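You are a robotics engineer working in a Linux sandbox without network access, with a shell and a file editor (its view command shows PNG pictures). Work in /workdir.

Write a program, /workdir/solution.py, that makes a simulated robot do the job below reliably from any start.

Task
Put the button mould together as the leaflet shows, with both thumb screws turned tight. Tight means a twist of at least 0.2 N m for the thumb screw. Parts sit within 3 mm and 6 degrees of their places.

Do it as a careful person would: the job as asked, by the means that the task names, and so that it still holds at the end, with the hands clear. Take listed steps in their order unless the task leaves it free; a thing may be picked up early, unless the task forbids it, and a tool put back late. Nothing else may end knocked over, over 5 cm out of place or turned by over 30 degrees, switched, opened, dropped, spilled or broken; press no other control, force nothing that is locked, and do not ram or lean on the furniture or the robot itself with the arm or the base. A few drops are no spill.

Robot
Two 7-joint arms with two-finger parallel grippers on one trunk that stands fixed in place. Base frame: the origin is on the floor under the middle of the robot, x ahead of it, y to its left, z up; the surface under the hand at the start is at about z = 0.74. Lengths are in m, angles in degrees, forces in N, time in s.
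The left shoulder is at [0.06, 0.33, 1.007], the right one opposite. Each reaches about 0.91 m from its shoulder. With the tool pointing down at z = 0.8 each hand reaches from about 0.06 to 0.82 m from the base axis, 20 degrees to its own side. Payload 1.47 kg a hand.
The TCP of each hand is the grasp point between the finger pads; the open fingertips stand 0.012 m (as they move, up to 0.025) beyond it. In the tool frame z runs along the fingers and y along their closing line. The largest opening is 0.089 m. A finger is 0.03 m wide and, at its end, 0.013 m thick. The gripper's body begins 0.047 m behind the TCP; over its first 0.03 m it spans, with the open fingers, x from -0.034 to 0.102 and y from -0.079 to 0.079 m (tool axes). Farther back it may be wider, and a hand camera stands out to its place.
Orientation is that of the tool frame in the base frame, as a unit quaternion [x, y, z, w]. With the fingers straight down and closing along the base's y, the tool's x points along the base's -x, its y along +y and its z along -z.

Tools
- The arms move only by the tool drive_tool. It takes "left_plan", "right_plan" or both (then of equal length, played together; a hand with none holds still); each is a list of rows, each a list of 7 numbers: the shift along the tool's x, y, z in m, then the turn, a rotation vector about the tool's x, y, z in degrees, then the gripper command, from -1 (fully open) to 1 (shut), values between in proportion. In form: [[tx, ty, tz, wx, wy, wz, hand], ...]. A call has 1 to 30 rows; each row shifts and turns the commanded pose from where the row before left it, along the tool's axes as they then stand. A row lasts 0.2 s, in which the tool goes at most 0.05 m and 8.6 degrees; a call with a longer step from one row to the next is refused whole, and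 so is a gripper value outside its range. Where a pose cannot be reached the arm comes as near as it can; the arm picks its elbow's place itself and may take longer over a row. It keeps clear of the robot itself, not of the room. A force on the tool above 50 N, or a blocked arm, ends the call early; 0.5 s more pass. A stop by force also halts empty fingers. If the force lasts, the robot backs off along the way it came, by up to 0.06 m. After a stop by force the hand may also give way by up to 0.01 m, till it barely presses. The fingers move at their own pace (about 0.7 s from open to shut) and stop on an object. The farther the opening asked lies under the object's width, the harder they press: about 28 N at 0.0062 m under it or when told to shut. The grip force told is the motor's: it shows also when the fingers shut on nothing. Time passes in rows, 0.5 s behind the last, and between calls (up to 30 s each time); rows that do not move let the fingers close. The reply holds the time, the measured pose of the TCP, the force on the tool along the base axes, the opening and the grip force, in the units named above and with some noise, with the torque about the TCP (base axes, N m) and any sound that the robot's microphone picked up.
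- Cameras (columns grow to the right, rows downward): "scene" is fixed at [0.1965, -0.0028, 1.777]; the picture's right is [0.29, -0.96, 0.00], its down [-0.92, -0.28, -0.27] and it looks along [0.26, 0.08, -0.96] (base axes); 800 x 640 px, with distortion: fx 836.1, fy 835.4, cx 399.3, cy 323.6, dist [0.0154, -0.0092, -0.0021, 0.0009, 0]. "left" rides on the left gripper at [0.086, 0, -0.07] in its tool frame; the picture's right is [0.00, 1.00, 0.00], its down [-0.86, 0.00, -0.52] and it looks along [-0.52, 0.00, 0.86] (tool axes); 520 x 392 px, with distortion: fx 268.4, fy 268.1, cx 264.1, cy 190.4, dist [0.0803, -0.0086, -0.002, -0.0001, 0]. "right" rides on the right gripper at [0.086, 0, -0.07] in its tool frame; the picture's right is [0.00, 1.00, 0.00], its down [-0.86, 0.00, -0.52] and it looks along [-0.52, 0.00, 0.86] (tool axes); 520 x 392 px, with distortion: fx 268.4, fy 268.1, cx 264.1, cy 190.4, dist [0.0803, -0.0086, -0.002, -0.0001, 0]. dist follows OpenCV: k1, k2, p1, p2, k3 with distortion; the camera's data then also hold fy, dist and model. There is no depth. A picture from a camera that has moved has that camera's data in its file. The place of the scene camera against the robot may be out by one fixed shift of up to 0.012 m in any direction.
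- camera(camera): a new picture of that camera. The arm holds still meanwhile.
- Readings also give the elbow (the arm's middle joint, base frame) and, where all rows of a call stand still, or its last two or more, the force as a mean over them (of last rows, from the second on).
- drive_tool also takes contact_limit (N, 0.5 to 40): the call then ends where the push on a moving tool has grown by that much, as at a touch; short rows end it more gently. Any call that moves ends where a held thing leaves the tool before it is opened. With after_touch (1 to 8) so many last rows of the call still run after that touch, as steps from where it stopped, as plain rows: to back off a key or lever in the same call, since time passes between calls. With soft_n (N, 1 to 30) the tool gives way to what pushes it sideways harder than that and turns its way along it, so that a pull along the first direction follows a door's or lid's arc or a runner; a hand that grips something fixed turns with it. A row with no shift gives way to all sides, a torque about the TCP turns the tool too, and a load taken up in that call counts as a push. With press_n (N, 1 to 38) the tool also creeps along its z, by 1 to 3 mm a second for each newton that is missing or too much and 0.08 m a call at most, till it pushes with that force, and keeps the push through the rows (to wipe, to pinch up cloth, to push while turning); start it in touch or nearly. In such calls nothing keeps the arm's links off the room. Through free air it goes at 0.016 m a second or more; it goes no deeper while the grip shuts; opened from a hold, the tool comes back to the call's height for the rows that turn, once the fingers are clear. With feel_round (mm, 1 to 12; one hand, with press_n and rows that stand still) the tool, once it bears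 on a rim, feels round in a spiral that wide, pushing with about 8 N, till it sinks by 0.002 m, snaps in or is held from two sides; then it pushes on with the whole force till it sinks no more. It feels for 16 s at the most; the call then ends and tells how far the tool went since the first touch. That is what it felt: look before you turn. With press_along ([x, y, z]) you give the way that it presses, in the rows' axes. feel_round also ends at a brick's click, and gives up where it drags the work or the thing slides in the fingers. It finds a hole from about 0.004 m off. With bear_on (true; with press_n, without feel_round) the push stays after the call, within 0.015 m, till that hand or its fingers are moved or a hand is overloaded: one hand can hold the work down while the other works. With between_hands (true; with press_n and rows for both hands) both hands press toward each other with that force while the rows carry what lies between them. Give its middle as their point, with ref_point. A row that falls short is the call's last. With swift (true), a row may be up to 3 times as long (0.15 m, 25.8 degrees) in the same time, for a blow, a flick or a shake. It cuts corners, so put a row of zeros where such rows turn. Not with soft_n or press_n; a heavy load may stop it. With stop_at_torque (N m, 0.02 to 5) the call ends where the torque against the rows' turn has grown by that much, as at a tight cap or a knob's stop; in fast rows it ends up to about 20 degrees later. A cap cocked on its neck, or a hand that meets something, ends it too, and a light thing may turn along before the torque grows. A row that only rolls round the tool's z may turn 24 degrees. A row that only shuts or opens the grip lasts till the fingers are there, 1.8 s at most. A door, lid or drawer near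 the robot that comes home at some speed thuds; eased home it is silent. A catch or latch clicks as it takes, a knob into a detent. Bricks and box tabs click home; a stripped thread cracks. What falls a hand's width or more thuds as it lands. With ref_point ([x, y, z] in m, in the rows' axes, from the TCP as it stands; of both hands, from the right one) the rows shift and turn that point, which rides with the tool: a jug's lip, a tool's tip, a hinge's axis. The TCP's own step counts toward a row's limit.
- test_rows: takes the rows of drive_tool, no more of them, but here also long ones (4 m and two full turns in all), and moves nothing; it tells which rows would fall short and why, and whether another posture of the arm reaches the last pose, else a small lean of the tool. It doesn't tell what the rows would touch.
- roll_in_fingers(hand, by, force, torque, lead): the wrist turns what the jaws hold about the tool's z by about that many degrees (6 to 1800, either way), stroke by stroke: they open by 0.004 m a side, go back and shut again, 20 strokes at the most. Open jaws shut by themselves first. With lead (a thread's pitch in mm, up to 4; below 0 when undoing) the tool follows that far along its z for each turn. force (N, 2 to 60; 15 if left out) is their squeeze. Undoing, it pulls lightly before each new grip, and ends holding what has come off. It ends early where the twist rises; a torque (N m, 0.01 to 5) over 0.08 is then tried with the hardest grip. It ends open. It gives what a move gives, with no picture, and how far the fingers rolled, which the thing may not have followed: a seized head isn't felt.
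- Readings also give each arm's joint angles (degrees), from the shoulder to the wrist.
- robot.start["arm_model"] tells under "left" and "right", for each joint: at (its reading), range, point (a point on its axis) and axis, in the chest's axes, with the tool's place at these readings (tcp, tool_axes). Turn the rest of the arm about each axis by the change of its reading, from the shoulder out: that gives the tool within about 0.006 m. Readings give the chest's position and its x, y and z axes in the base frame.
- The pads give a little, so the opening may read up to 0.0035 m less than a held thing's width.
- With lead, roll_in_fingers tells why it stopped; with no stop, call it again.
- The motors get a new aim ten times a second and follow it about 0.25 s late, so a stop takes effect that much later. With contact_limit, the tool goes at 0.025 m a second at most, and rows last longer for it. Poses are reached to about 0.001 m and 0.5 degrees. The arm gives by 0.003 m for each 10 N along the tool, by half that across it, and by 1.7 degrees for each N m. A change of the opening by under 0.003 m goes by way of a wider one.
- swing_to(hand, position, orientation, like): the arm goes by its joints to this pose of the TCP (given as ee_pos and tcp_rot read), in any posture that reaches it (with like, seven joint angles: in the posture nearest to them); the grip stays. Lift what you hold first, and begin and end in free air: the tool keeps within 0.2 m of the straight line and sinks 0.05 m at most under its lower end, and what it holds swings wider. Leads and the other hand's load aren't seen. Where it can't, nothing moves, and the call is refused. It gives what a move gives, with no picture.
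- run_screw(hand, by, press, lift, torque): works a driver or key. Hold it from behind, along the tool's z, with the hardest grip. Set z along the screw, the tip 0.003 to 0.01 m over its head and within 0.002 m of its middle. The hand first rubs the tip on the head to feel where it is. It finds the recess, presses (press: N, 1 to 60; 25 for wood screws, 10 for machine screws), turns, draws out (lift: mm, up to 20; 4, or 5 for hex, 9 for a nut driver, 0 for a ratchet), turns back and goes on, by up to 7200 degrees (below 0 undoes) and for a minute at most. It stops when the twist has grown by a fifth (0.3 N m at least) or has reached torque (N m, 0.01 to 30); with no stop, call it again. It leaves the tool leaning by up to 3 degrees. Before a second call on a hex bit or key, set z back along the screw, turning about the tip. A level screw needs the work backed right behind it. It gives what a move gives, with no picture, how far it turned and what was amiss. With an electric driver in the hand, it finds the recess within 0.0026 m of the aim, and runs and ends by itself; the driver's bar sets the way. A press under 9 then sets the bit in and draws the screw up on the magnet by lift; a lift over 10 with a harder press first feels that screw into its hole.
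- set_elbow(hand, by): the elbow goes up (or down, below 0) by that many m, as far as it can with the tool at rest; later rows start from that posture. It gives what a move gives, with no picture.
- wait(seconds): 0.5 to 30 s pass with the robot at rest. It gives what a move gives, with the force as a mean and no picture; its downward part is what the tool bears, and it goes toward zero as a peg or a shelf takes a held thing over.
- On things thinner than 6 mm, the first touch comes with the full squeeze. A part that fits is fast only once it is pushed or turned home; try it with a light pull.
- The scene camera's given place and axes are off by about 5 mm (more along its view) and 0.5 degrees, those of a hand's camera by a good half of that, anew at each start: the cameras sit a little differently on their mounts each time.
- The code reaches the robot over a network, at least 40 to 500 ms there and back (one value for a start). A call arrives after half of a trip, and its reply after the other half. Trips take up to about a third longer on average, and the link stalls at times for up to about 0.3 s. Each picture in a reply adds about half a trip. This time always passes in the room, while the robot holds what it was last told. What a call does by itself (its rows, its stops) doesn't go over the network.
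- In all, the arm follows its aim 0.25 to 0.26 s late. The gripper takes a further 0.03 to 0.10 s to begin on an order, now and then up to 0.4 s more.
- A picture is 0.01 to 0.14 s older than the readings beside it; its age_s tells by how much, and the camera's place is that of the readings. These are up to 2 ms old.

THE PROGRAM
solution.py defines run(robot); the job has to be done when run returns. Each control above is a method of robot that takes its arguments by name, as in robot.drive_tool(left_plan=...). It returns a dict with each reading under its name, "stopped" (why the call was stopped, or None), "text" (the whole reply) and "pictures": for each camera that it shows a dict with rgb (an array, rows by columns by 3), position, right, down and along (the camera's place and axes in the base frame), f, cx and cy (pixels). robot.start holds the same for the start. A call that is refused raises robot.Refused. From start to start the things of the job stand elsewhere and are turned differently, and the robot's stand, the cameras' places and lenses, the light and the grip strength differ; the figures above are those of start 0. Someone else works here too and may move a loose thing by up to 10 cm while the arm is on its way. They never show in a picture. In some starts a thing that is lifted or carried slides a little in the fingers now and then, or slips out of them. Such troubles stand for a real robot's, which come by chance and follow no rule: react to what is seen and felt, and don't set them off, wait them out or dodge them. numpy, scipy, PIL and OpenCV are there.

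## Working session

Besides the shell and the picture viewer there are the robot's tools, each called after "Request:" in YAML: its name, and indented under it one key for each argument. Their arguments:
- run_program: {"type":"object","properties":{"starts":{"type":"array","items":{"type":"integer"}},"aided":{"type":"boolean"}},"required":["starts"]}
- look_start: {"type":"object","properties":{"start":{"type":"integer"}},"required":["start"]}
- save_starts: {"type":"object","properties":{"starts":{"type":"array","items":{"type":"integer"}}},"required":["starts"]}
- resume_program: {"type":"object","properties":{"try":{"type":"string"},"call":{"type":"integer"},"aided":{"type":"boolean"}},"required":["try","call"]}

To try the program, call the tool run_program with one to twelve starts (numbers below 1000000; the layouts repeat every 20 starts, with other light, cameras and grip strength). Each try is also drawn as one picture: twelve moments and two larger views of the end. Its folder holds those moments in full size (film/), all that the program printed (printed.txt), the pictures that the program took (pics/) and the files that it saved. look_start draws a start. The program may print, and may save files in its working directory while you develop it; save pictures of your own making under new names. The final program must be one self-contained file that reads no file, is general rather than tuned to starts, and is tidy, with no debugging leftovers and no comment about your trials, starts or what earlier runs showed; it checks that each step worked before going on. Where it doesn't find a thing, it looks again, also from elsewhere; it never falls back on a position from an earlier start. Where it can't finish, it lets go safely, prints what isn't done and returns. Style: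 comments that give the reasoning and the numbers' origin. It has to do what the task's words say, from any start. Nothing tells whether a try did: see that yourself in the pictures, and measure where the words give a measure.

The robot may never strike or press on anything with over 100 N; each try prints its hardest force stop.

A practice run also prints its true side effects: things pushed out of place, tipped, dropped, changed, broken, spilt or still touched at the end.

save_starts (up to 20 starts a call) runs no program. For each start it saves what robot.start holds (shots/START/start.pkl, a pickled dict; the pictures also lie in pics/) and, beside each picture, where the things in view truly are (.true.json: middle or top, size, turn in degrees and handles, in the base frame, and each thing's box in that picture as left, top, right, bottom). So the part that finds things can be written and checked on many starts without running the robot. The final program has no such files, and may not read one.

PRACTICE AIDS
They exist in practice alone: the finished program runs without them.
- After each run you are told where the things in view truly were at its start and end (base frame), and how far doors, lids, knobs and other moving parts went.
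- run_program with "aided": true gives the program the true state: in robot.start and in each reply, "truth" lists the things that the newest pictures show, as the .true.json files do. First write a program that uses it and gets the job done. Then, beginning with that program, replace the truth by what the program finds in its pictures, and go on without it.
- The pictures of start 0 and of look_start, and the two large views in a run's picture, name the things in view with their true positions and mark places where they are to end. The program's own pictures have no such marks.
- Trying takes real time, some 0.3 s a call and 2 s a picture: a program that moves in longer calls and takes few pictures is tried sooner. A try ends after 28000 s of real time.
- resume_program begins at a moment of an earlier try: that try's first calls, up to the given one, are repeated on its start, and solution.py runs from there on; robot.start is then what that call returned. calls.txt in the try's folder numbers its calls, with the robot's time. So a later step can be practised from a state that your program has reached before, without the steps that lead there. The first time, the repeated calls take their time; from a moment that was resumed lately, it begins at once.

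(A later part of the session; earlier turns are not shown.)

Request:
run_program:
  starts: [100,101,102,103,104,105,106,107,108,109]

```text
start 100: the program ran to its end; ended at 896 s after 367 calls; force stops 0; side effects: none; picture: runs/019_start100/film.png
truly, at the start (base frame, m): guide pillar middle [0.437, 0.333, 0.778], turned 88.0 degrees; copper core middle [0.345, 0.411, 0.773], turned 32.0 degrees; die spring middle [0.567, 0.367, 0.751], turned -17.0 degrees; guide pillar middle [0.436, 0.286, 0.778], turned 88.0 degrees; copper core middle [0.476, 0.418, 0.773], turned 136.0 degrees; die spring middle [0.341, 0.059, 0.751], turned -76.0 degrees; guide pillar middle [0.434, 0.239, 0.778], turned 88.0 degrees; copper core middle [0.565, 0.304, 0.773], turned 81.0 degrees; die spring middle [0.573, 0.195, 0.751], turned -153.0 degrees; guide pillar middle [0.433, 0.192, 0.778], turned 88.0 degrees; copper core middle [0.54, 0.133, 0.773], turned 44.0 degrees; die spring middle [0.328, 0.281, 0.751], turned 146.0 degrees; brass locating pin middle [0.569, 0.005, 0.771], turned 85.0 degrees; stripper plate middle [0.432, -0.311, 0.777], turned -118.0 degrees; thumb screw middle [0.353, 0.189, 0.75], turned -53.0 degrees; thumb screw middle [0.605, -0.181, 0.75], turned 10.0 degrees
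truly, at the end (base frame, m): guide pillar middle [0.4, -0.076, 0.798], turned 31.0 degrees; copper core middle [0.416, 0.022, 0.793], turned -58.0 degrees; guide pillar middle [0.4, 0.056, 0.798], turned 61.0 degrees; copper core middle [0.416, -0.04, 0.793], turned 76.0 degrees; die spring middle [0.48, 0.057, 0.791], turned -61.0 degrees; guide pillar middle [0.48, -0.076, 0.798], turned 77.0 degrees; copper core middle [0.464, -0.04, 0.793], turned 36.0 degrees; die spring middle [0.481, -0.076, 0.791], turned -124.0 degrees; guide pillar middle [0.48, 0.056, 0.798], turned 60.0 degrees; copper core middle [0.464, 0.022, 0.793], turned 29.0 degrees; die spring middle [0.399, 0.057, 0.791], turned 100.0 degrees; brass locating pin middle [0.396, -0.01, 0.791], turned 105.0 degrees; stripper plate middle [0.44, -0.009, 0.824], turned -90.0 degrees; thumb screw middle [0.44, 0.056, 0.812], turned 100.0 degrees; thumb screw middle [0.44, -0.076, 0.812], turned -15.0 degrees; plate rest middle [0.432, -0.311, 0.747], turned -118.0 degrees
The mould is assembled and both screws are tight.

start 101: the program ran to its end; ended at 970 s after 404 calls; force stops 0; side effects: none; picture: runs/019_start101/film.png
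truly, at the start (base frame, m): guide pillar middle [0.541, 0.341, 0.778], turned 87.0 degrees; copper core middle [0.464, 0.185, 0.773], turned 124.0 degrees; die spring middle [0.466, 0.357, 0.751], turned 153.0 degrees; guide pillar middle [0.538, 0.294, 0.778], turned 87.0 degrees; copper core middle [0.446, 0.087, 0.773], turned 91.0 degrees; die spring middle [0.656, 0.203, 0.751], turned 144.0 degrees; guide pillar middle [0.535, 0.247, 0.778], turned 87.0 degrees; copper core middle [0.664, 0.123, 0.773], turned -140.0 degrees; die spring middle [0.445, 0.252, 0.751], turned -113.0 degrees; guide pillar middle [0.533, 0.2, 0.778], turned 87.0 degrees; copper core middle [0.6, -0.154, 0.773], turned 32.0 degrees; die spring middle [0.807, 0.398, 0.751], turned 117.0 degrees; brass locating pin middle [0.679, -0.076, 0.771], turned 92.0 degrees; stripper plate middle [0.515, -0.295, 0.777], turned -62.0 degrees; thumb screw middle [0.673, -0.221, 0.75], turned 4.0 degrees; thumb screw middle [0.428, 0.008, 0.75], turned -26.0 degrees
truly, at the end (base frame, m): guide pillar middle [0.5, -0.076, 0.798], turned 32.0 degrees; copper core middle [0.516, 0.021, 0.793], turned 104.0 degrees; guide pillar middle [0.5, 0.056, 0.798], turned 58.0 degrees; copper core middle [0.564, 0.021, 0.793], turned 91.0 degrees; die spring middle [0.58, 0.056, 0.791], turned 115.0 degrees; guide pillar middle [0.58, -0.076, 0.798], turned 76.0 degrees; copper core middle [0.516, -0.041, 0.793], turned -155.0 degrees; guide pillar middle [0.58, 0.056, 0.798], turned 15.0 degrees; copper core middle [0.564, -0.041, 0.793], turned 52.0 degrees; brass locating pin middle [0.496, -0.01, 0.791], turned 149.0 degrees; stripper plate middle [0.541, -0.01, 0.824], turned -90.0 degrees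; thumb screw middle [0.54, -0.076, 0.812], turned 132.0 degrees; thumb screw middle [0.54, 0.056, 0.812], turned 126.0 degrees; plate rest middle [0.515, -0.295, 0.747], turned -62.0 degrees; parts block middle [0.565, 0.27, 0.749], turned -94.0 degrees
While fitting thumb screw 2: stopped in row 4 (right hand): the held thing left the tool; the commanded pose is now the measured one.
The mould is assembled and both screws are tight.

start 102: the program ran to its end; ended at 1276 s after 459 calls; force stops 0; side effects: none; picture: runs/019_start102/film.png
truly, at the start (base frame, m): guide pillar middle [0.395, 0.368, 0.778], turned 96.0 degrees; copper core middle [0.559, 0.355, 0.773], turned -17.0 degrees; die spring middle [0.505, 0.471, 0.751], turned 83.0 degrees; guide pillar middle [0.4, 0.321, 0.778], turned 96.0 degrees; copper core middle [0.617, 0.055, 0.773], turned -153.0 degrees; die spring middle [0.622, 0.343, 0.751], turned 64.0 degrees; guide pillar middle [0.405, 0.274, 0.778], turned 96.0 degrees; copper core middle [0.312, 0.258, 0.773], turned -18.0 degrees; die spring middle [0.35, 0.483, 0.751], turned 173.0 degrees; guide pillar middle [0.41, 0.228, 0.778], turned 96.0 degrees; copper core middle [0.353, 0.426, 0.773], turned 130.0 degrees; die spring middle [0.616, -0.013, 0.751], turned -85.0 degrees; brass locating pin middle [0.515, 0.068, 0.771], turned 93.0 degrees; stripper plate middle [0.408, -0.229, 0.777], turned -97.0 degrees; thumb screw middle [0.567, 0.252, 0.75], turned -115.0 degrees; thumb screw middle [0.277, 0.081, 0.75], turned -150.0 degrees
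truly, at the end (base frame, m): guide pillar middle [0.35, -0.026, 0.798], turned 55.0 degrees; copper core middle [0.366, 0.071, 0.793], turned -49.0 degrees; guide pillar middle [0.35, 0.106, 0.798], turned 60.0 degrees; copper core middle [0.414, 0.071, 0.793], turned -168.0 degrees; guide pillar middle [0.43, -0.026, 0.798], turned -180.0 degrees; copper core middle [0.414, 0.009, 0.793], turned -48.0 degrees; guide pillar middle [0.43, 0.106, 0.798], turned -117.0 degrees; copper core middle [0.366, 0.009, 0.793], turned 70.0 degrees; brass locating pin middle [0.346, 0.04, 0.791], turned 30.0 degrees; stripper plate middle [0.39, 0.04, 0.824], turned -90.0 degrees; thumb screw middle [0.39, 0.106, 0.812], turned 88.0 degrees; thumb screw middle [0.39, -0.026, 0.812], turned -29.0 degrees; tip cushion middle [0.35, -0.535, 0.747], turned 90.0 degrees; plate rest middle [0.408, -0.229, 0.747], turned -97.0 degrees; centring ring middle [0.355, -0.65, 0.746], turned -60.0 degrees; mould block middle [0.401, 0.04, 0.76], turned -90.0 degrees
While fitting pillar 1: stopped in row 2 (left hand): the held thing left the tool; the commanded pose is now the measured one.
While fitting spring 2: the spring is not seen where it was.
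The mould is assembled and both screws are tight.

start 103: the program ran to its end; ended at 1199 s after 464 calls; force stops 0; side effects: none; picture: runs/019_start103/film.png
truly, at the start (base frame, m): guide pillar middle [0.346, 0.294, 0.778], turned 99.0 degrees; copper core middle [0.523, 0.363, 0.773], turned 64.0 degrees; die spring middle [0.479, 0.301, 0.751], turned -170.0 degrees; guide pillar middle [0.353, 0.247, 0.778], turned 99.0 degrees; copper core middle [0.59, 0.048, 0.773], turned -56.0 degrees; die spring middle [0.625, 0.339, 0.751], turned 50.0 degrees; guide pillar middle [0.36, 0.201, 0.778], turned 99.0 degrees; copper core middle [0.292, -0.107, 0.773], turned -179.0 degrees; die spring middle [0.538, 0.096, 0.751], turned 112.0 degrees; guide pillar middle [0.367, 0.154, 0.778], turned 99.0 degrees; copper core middle [0.598, -0.041, 0.773], turned 155.0 degrees; die spring middle [0.269, 0.319, 0.751], turned -177.0 degrees; brass locating pin middle [0.535, -0.103, 0.771], turned 86.0 degrees; stripper plate middle [0.357, -0.316, 0.777], turned -89.0 degrees; thumb screw middle [0.581, 0.143, 0.75], turned -180.0 degrees; thumb screw middle [0.514, 0.179, 0.75], turned -33.0 degrees
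truly, at the end (base frame, m): guide pillar middle [0.35, -0.076, 0.798], turned 13.0 degrees; copper core middle [0.366, -0.04, 0.793], turned -14.0 degrees; guide pillar middle [0.35, 0.056, 0.798], turned 69.0 degrees; copper core middle [0.367, 0.021, 0.793], turned -56.0 degrees; die spring middle [0.35, -0.076, 0.791], turned -10.0 degrees; guide pillar middle [0.43, -0.076, 0.798], turned 90.0 degrees; copper core middle [0.414, 0.021, 0.793], turned -178.0 degrees; guide pillar middle [0.43, 0.056, 0.798], turned 31.0 degrees; copper core middle [0.414, -0.041, 0.793], turned 170.0 degrees; brass locating pin middle [0.346, -0.01, 0.791], turned 105.0 degrees; stripper plate middle [0.39, -0.01, 0.824], turned -90.0 degrees; thumb screw middle [0.39, -0.076, 0.812], turned -114.0 degrees; thumb screw middle [0.39, 0.056, 0.812], turned 23.0 degrees; parts block middle [0.384, 0.227, 0.749], turned -80.0 degrees; plate rest middle [0.357, -0.315, 0.747], turned -89.0 degrees; empty jug shell middle [0.524, -0.602, 0.84], turned -70.0 degrees
While fitting core 4: stopped in row 5 (left hand): the held thing left the tool; the commanded pose is now the measured one.
While fitting pillar 2: a swing of the left arm was stopped: stopped (left hand): the held thing left the tool; the commanded pose is now the measured one.
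The mould is assembled and both screws are tight.

start 104: the program ran to its end; ended at 989 s after 371 calls; force stops 0; side effects: none; picture: runs/019_start104/film.png
truly, at the start (base frame, m): guide pillar middle [0.533, 0.292, 0.778], turned 84.0 degrees; copper core middle [0.686, 0.225, 0.773], turned 46.0 degrees; die spring middle [0.695, 0.084, 0.751], turned -24.0 degrees; guide pillar middle [0.528, 0.245, 0.778], turned 84.0 degrees; copper core middle [0.676, 0.167, 0.773], turned -171.0 degrees; die spring middle [0.559, 0.357, 0.751], turned -33.0 degrees; guide pillar middle [0.524, 0.199, 0.778], turned 84.0 degrees; copper core middle [0.664, 0.287, 0.773], turned -37.0 degrees; die spring middle [0.607, 0.375, 0.751], turned -163.0 degrees; guide pillar middle [0.519, 0.152, 0.778], turned 84.0 degrees; copper core middle [0.763, 0.0, 0.773], turned -103.0 degrees; die spring middle [0.455, 0.386, 0.751], turned 61.0 degrees; brass locating pin middle [0.678, -0.13, 0.771], turned 93.0 degrees; stripper plate middle [0.558, -0.315, 0.777], turned -66.0 degrees; thumb screw middle [0.442, 0.189, 0.75], turned -32.0 degrees; thumb screw middle [0.494, -0.157, 0.75], turned -63.0 degrees
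truly, at the end (base frame, m): guide pillar middle [0.5, -0.076, 0.798], turned 46.0 degrees; copper core middle [0.516, 0.021, 0.793], turned 17.0 degrees; guide pillar middle [0.5, 0.056, 0.798], turned 60.0 degrees; copper core middle [0.564, 0.022, 0.793], turned 175.0 degrees; guide pillar middle [0.58, -0.075, 0.798], turned 75.0 degrees; copper core middle [0.516, -0.041, 0.793], turned -67.0 degrees; guide pillar middle [0.58, 0.056, 0.798], turned 15.0 degrees; copper core middle [0.564, -0.041, 0.793], turned -103.0 degrees; brass locating pin middle [0.496, -0.01, 0.791], turned 150.0 degrees; stripper plate middle [0.54, -0.009, 0.824], turned -90.0 degrees; thumb screw middle [0.54, 0.056, 0.812], turned 130.0 degrees; thumb screw middle [0.54, -0.076, 0.812], turned -31.0 degrees; plate rest middle [0.558, -0.315, 0.747], turned -66.0 degrees; parts block middle [0.554, 0.22, 0.749], turned -96.0 degrees
The mould is assembled and both screws are tight.

start 105: the program ran to its end; ended at 896 s after 356 calls; force stops 0; side effects: none; picture: runs/019_start105/film.png
truly, at the start (base frame, m): guide pillar middle [0.322, 0.38, 0.778], turned 90.0 degrees; copper core middle [0.306, 0.173, 0.773], turned -124.0 degrees; die spring middle [0.462, 0.217, 0.751], turned 164.0 degrees; guide pillar middle [0.322, 0.333, 0.778], turned 90.0 degrees; copper core middle [0.46, 0.312, 0.773], turned 99.0 degrees; die spring middle [0.368, 0.17, 0.751], turned -140.0 degrees; guide pillar middle [0.322, 0.286, 0.778], turned 90.0 degrees; copper core middle [0.262, 0.264, 0.773], turned 122.0 degrees; die spring middle [0.472, 0.158, 0.751], turned 109.0 degrees; guide pillar middle [0.322, 0.239, 0.778], turned 90.0 degrees;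 copper core middle [0.523, 0.345, 0.773], turned -162.0 degrees; die spring middle [0.246, 0.16, 0.751], turned 54.0 degrees; brass locating pin middle [0.473, 0.021, 0.771], turned 85.0 degrees; stripper plate middle [0.471, -0.17, 0.777], turned -101.0 degrees; thumb screw middle [0.521, 0.181, 0.75], turned 161.0 degrees; thumb screw middle [0.539, 0.02, 0.75], turned 10.0 degrees
truly, at the end (base frame, m): guide pillar middle [0.3, -0.026, 0.798], turned 31.0 degrees; copper core middle [0.364, 0.071, 0.793], turned -139.0 degrees; die spring middle [0.299, -0.025, 0.791], turned 117.0 degrees; guide pillar middle [0.3, 0.106, 0.798], turned 31.0 degrees; copper core middle [0.316, 0.071, 0.793], turned 54.0 degrees; guide pillar middle [0.38, -0.026, 0.798], turned 46.0 degrees; copper core middle [0.364, 0.009, 0.793], turned 107.0 degrees; guide pillar middle [0.38, 0.106, 0.798], turned 57.0 degrees; copper core middle [0.316, 0.009, 0.793], turned 152.0 degrees; brass locating pin middle [0.296, 0.04, 0.791], turned 31.0 degrees; stripper plate middle [0.34, 0.04, 0.824], turned -90.0 degrees; thumb screw middle [0.34, 0.106, 0.812], turned -35.0 degrees; thumb screw middle [0.34, -0.026, 0.812], turned 26.0 degrees; empty jug shell middle [0.473, -0.552, 0.84], turned -70.0 degrees; parts block middle [0.35, 0.31, 0.749], turned -90.0 degrees; tip cushion middle [0.3, -0.535, 0.747], turned 90.0 degrees
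The mould is assembled and both screws are tight.

start 106: the program ran to its end; ended at 1040 s after 441 calls; force stops 0; side effects: none; picture: runs/019_start106/film.png
truly, at the start (base frame, m): guide pillar middle [0.322, 0.33, 0.778], turned 90.0 degrees; copper core middle [0.237, 0.178, 0.773], turned 116.0 degrees; die spring middle [0.433, 0.169, 0.751], turned 15.0 degrees; guide pillar middle [0.322, 0.283, 0.778], turned 90.0 degrees; copper core middle [0.487, 0.108, 0.773], turned -77.0 degrees; die spring middle [0.519, 0.155, 0.751], turned 85.0 degrees; guide pillar middle [0.322, 0.236, 0.778], turned 90.0 degrees; copper core middle [0.565, 0.226, 0.773], turned -36.0 degrees; die spring middle [0.25, 0.108, 0.751], turned -33.0 degrees; guide pillar middle [0.322, 0.189, 0.778], turned 90.0 degrees; copper core middle [0.225, 0.264, 0.773], turned -106.0 degrees; die spring middle [0.304, 0.126, 0.751], turned 160.0 degrees; brass locating pin middle [0.518, -0.055, 0.771], turned 70.0 degrees; stripper plate middle [0.318, -0.304, 0.777], turned -115.0 degrees; thumb screw middle [0.555, 0.304, 0.75], turned -171.0 degrees; thumb screw middle [0.243, -0.124, 0.75], turned -164.0 degrees
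truly, at the end (base frame, m): guide pillar middle [0.3, -0.076, 0.798], turned 14.0 degrees; copper core middle [0.364, -0.041, 0.793], turned 101.0 degrees; guide pillar middle [0.3, 0.056, 0.798], turned 46.0 degrees; copper core middle [0.364, 0.021, 0.793], turned -93.0 degrees; die spring middle [0.3, -0.076, 0.791], turned 39.0 degrees; guide pillar middle [0.38, -0.076, 0.798], turned 60.0 degrees; copper core middle [0.316, -0.041, 0.793], turned -81.0 degrees; die spring middle [0.38, -0.075, 0.791], turned -49.0 degrees; guide pillar middle [0.38, 0.056, 0.798], turned 14.0 degrees; copper core middle [0.316, 0.021, 0.793], turned -61.0 degrees; brass locating pin middle [0.296, -0.01, 0.791], turned 105.0 degrees; stripper plate middle [0.34, -0.01, 0.824], turned -90.0 degrees; thumb screw middle [0.34, -0.076, 0.812], turned 35.0 degrees; thumb screw middle [0.34, 0.056, 0.812], turned 4.0 degrees; empty jug shell middle [0.473, -0.602, 0.84], turned -70.0 degrees; parts block middle [0.35, 0.26, 0.749], turned -90.0 degrees
While fitting thumb screw 1: the fingers met something on their way round the thumb screw.
While fitting thumb screw 1: the fingers met something on their way round the thumb screw.
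The mould is assembled and both screws are tight.

start 107: the program ran to its end; ended at 990 s after 373 calls; force stops 0; side effects: none; picture: runs/019_start107/film.png
truly, at the start (base frame, m): guide pillar middle [0.353, 0.337, 0.778], turned 90.0 degrees; copper core middle [0.29, 0.236, 0.773], turned 61.0 degrees; die spring middle [0.517, 0.321, 0.751], turned 47.0 degrees; guide pillar middle [0.353, 0.29, 0.778], turned 90.0 degrees; copper core middle [0.566, 0.304, 0.773], turned 117.0 degrees; die spring middle [0.36, 0.14, 0.751], turned 82.0 degrees; guide pillar middle [0.353, 0.243, 0.778], turned 90.0 degrees; copper core middle [0.474, 0.149, 0.773], turned -175.0 degrees; die spring middle [0.525, 0.152, 0.751], turned -175.0 degrees; guide pillar middle [0.352, 0.196, 0.778], turned 90.0 degrees; copper core middle [0.61, 0.106, 0.773], turned -137.0 degrees; die spring middle [0.557, 0.206, 0.751], turned -43.0 degrees; brass locating pin middle [0.52, 0.009, 0.771], turned 96.0 degrees; stripper plate middle [0.507, -0.241, 0.777], turned -71.0 degrees; thumb screw middle [0.488, 0.241, 0.75], turned 23.0 degrees; thumb screw middle [0.581, -0.057, 0.75], turned -7.0 degrees
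truly, at the end (base frame, m): guide pillar middle [0.35, -0.076, 0.798], turned 33.0 degrees; copper core middle [0.366, 0.021, 0.793], turned 46.0 degrees; die spring middle [0.35, -0.075, 0.791], turned -12.0 degrees; guide pillar middle [0.35, 0.056, 0.798], turned 45.0 degrees; copper core middle [0.366, -0.041, 0.793], turned 72.0 degrees; guide pillar middle [0.43, -0.076, 0.798], turned 105.0 degrees; copper core middle [0.414, 0.021, 0.793], turned 170.0 degrees; guide pillar middle [0.43, 0.056, 0.798], turned 135.0 degrees; copper core middle [0.414, -0.04, 0.793], turned -167.0 degrees; brass locating pin middle [0.346, -0.01, 0.791], turned 76.0 degrees; stripper plate middle [0.39, -0.01, 0.824], turned -90.0 degrees; thumb screw middle [0.39, 0.056, 0.812], turned 69.0 degrees; thumb screw middle [0.39, -0.076, 0.812], turned -11.0 degrees; parts block middle [0.381, 0.268, 0.749], turned -91.0 degrees; empty jug shell middle [0.524, -0.602, 0.84], turned -70.0 degrees; tip cushion middle [0.35, -0.585, 0.747], turned 90.0 degrees
The mould is assembled and both screws are tight.

start 108: the program ran to its end; ended at 895 s after 387 calls; force stops 0; side effects: none; picture: runs/019_start108/film.png
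truly, at the start (base frame, m): guide pillar middle [0.394, 0.39, 0.778], turned 93.0 degrees; copper core middle [0.522, 0.279, 0.773], turned -112.0 degrees; die spring middle [0.62, 0.378, 0.751], turned -48.0 degrees; guide pillar middle [0.396, 0.343, 0.778], turned 93.0 degrees; copper core middle [0.634, 0.081, 0.773], turned 78.0 degrees; die spring middle [0.415, 0.509, 0.751], turned 147.0 degrees; guide pillar middle [0.399, 0.296, 0.778], turned 93.0 degrees; copper core middle [0.327, 0.205, 0.773], turned -6.0 degrees; die spring middle [0.327, 0.379, 0.751], turned 155.0 degrees; guide pillar middle [0.401, 0.249, 0.778], turned 93.0 degrees; copper core middle [0.619, 0.222, 0.773], turned -71.0 degrees; die spring middle [0.562, 0.229, 0.751], turned 86.0 degrees; brass locating pin middle [0.573, 0.047, 0.771], turned 85.0 degrees; stripper plate middle [0.467, -0.186, 0.777], turned -59.0 degrees; thumb screw middle [0.611, 0.16, 0.75], turned -85.0 degrees; thumb screw middle [0.658, 0.005, 0.75], turned -143.0 degrees
truly, at the end (base frame, m): guide pillar middle [0.4, 0.024, 0.798], turned 45.0 degrees; copper core middle [0.416, 0.121, 0.793], turned -142.0 degrees; guide pillar middle [0.4, 0.156, 0.798], turned 59.0 degrees; copper core middle [0.464, 0.059, 0.793], turned 63.0 degrees; guide pillar middle [0.48, 0.024, 0.798], turned 77.0 degrees; copper core middle [0.464, 0.121, 0.793], turned -6.0 degrees; guide pillar middle [0.48, 0.156, 0.798], turned 78.0 degrees; copper core middle [0.416, 0.059, 0.793], turned -87.0 degrees; brass locating pin middle [0.396, 0.09, 0.791], turned 31.0 degrees; stripper plate middle [0.44, 0.09, 0.824], turned -90.0 degrees; thumb screw middle [0.44, 0.156, 0.812], turned 86.0 degrees; thumb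 screw middle [0.44, 0.024, 0.812], turned -20.0 degrees; tip cushion middle [0.4, -0.485, 0.747], turned 90.0 degrees; parts block middle [0.425, 0.322, 0.749], turned -87.0 degrees; centring ring middle [0.405, -0.6, 0.746], turned -60.0 degrees; mould block middle [0.451, 0.09, 0.76], turned -90.0 degrees
The mould is assembled and both screws are tight.

start 109: the program ran to its end; ended at 1003 s after 405 calls; force stops 0; side effects: none; picture: runs/019_start109/film.png
truly, at the start (base frame, m): guide pillar middle [0.311, 0.385, 0.778], turned 91.0 degrees; copper core middle [0.232, 0.445, 0.773], turned 105.0 degrees; die spring middle [0.424, 0.219, 0.751], turned -69.0 degrees; guide pillar middle [0.312, 0.338, 0.778], turned 91.0 degrees; copper core middle [0.506, 0.259, 0.773], turned 133.0 degrees; die spring middle [0.553, 0.203, 0.751], turned 47.0 degrees; guide pillar middle [0.313, 0.291, 0.778], turned 91.0 degrees; copper core middle [0.642, 0.329, 0.773], turned -48.0 degrees; die spring middle [0.226, 0.335, 0.751], turned -175.0 degrees; guide pillar middle [0.314, 0.244, 0.778], turned 91.0 degrees; copper core middle [0.295, 0.191, 0.773], turned 148.0 degrees; die spring middle [0.612, 0.386, 0.751], turned -164.0 degrees; brass locating pin middle [0.468, 0.0, 0.771], turned 85.0 degrees; stripper plate middle [0.372, -0.199, 0.777], turned -118.0 degrees; thumb screw middle [0.553, 0.089, 0.75], turned 28.0 degrees; thumb screw middle [0.544, -0.03, 0.75], turned 131.0 degrees
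truly, at the end (base frame, m): guide pillar middle [0.3, -0.026, 0.798], turned 30.0 degrees; copper core middle [0.316, 0.071, 0.793], turned 75.0 degrees; guide pillar middle [0.3, 0.106, 0.798], turned 45.0 degrees; copper core middle [0.364, 0.009, 0.793], turned 88.0 degrees; die spring middle [0.38, -0.026, 0.791], turned 32.0 degrees; guide pillar middle [0.38, -0.026, 0.798], turned 58.0 degrees; copper core middle [0.316, 0.009, 0.793], turned -107.0 degrees; die spring middle [0.3, 0.106, 0.791], turned 154.0 degrees; guide pillar middle [0.38, 0.106, 0.798], turned 60.0 degrees; copper core middle [0.364, 0.071, 0.793], turned 133.0 degrees; die spring middle [0.3, -0.026, 0.791], turned 123.0 degrees; brass locating pin middle [0.296, 0.04, 0.791], turned 120.0 degrees; stripper plate middle [0.339, 0.04, 0.824], turned -90.0 degrees; thumb screw middle [0.34, -0.026, 0.812], turned -7.0 degrees; thumb screw middle [0.34, 0.106, 0.812], turned 30.0 degrees; empty jug shell middle [0.473, -0.552, 0.84], turned -70.0 degrees
The mould is assembled and both screws are tight.
```

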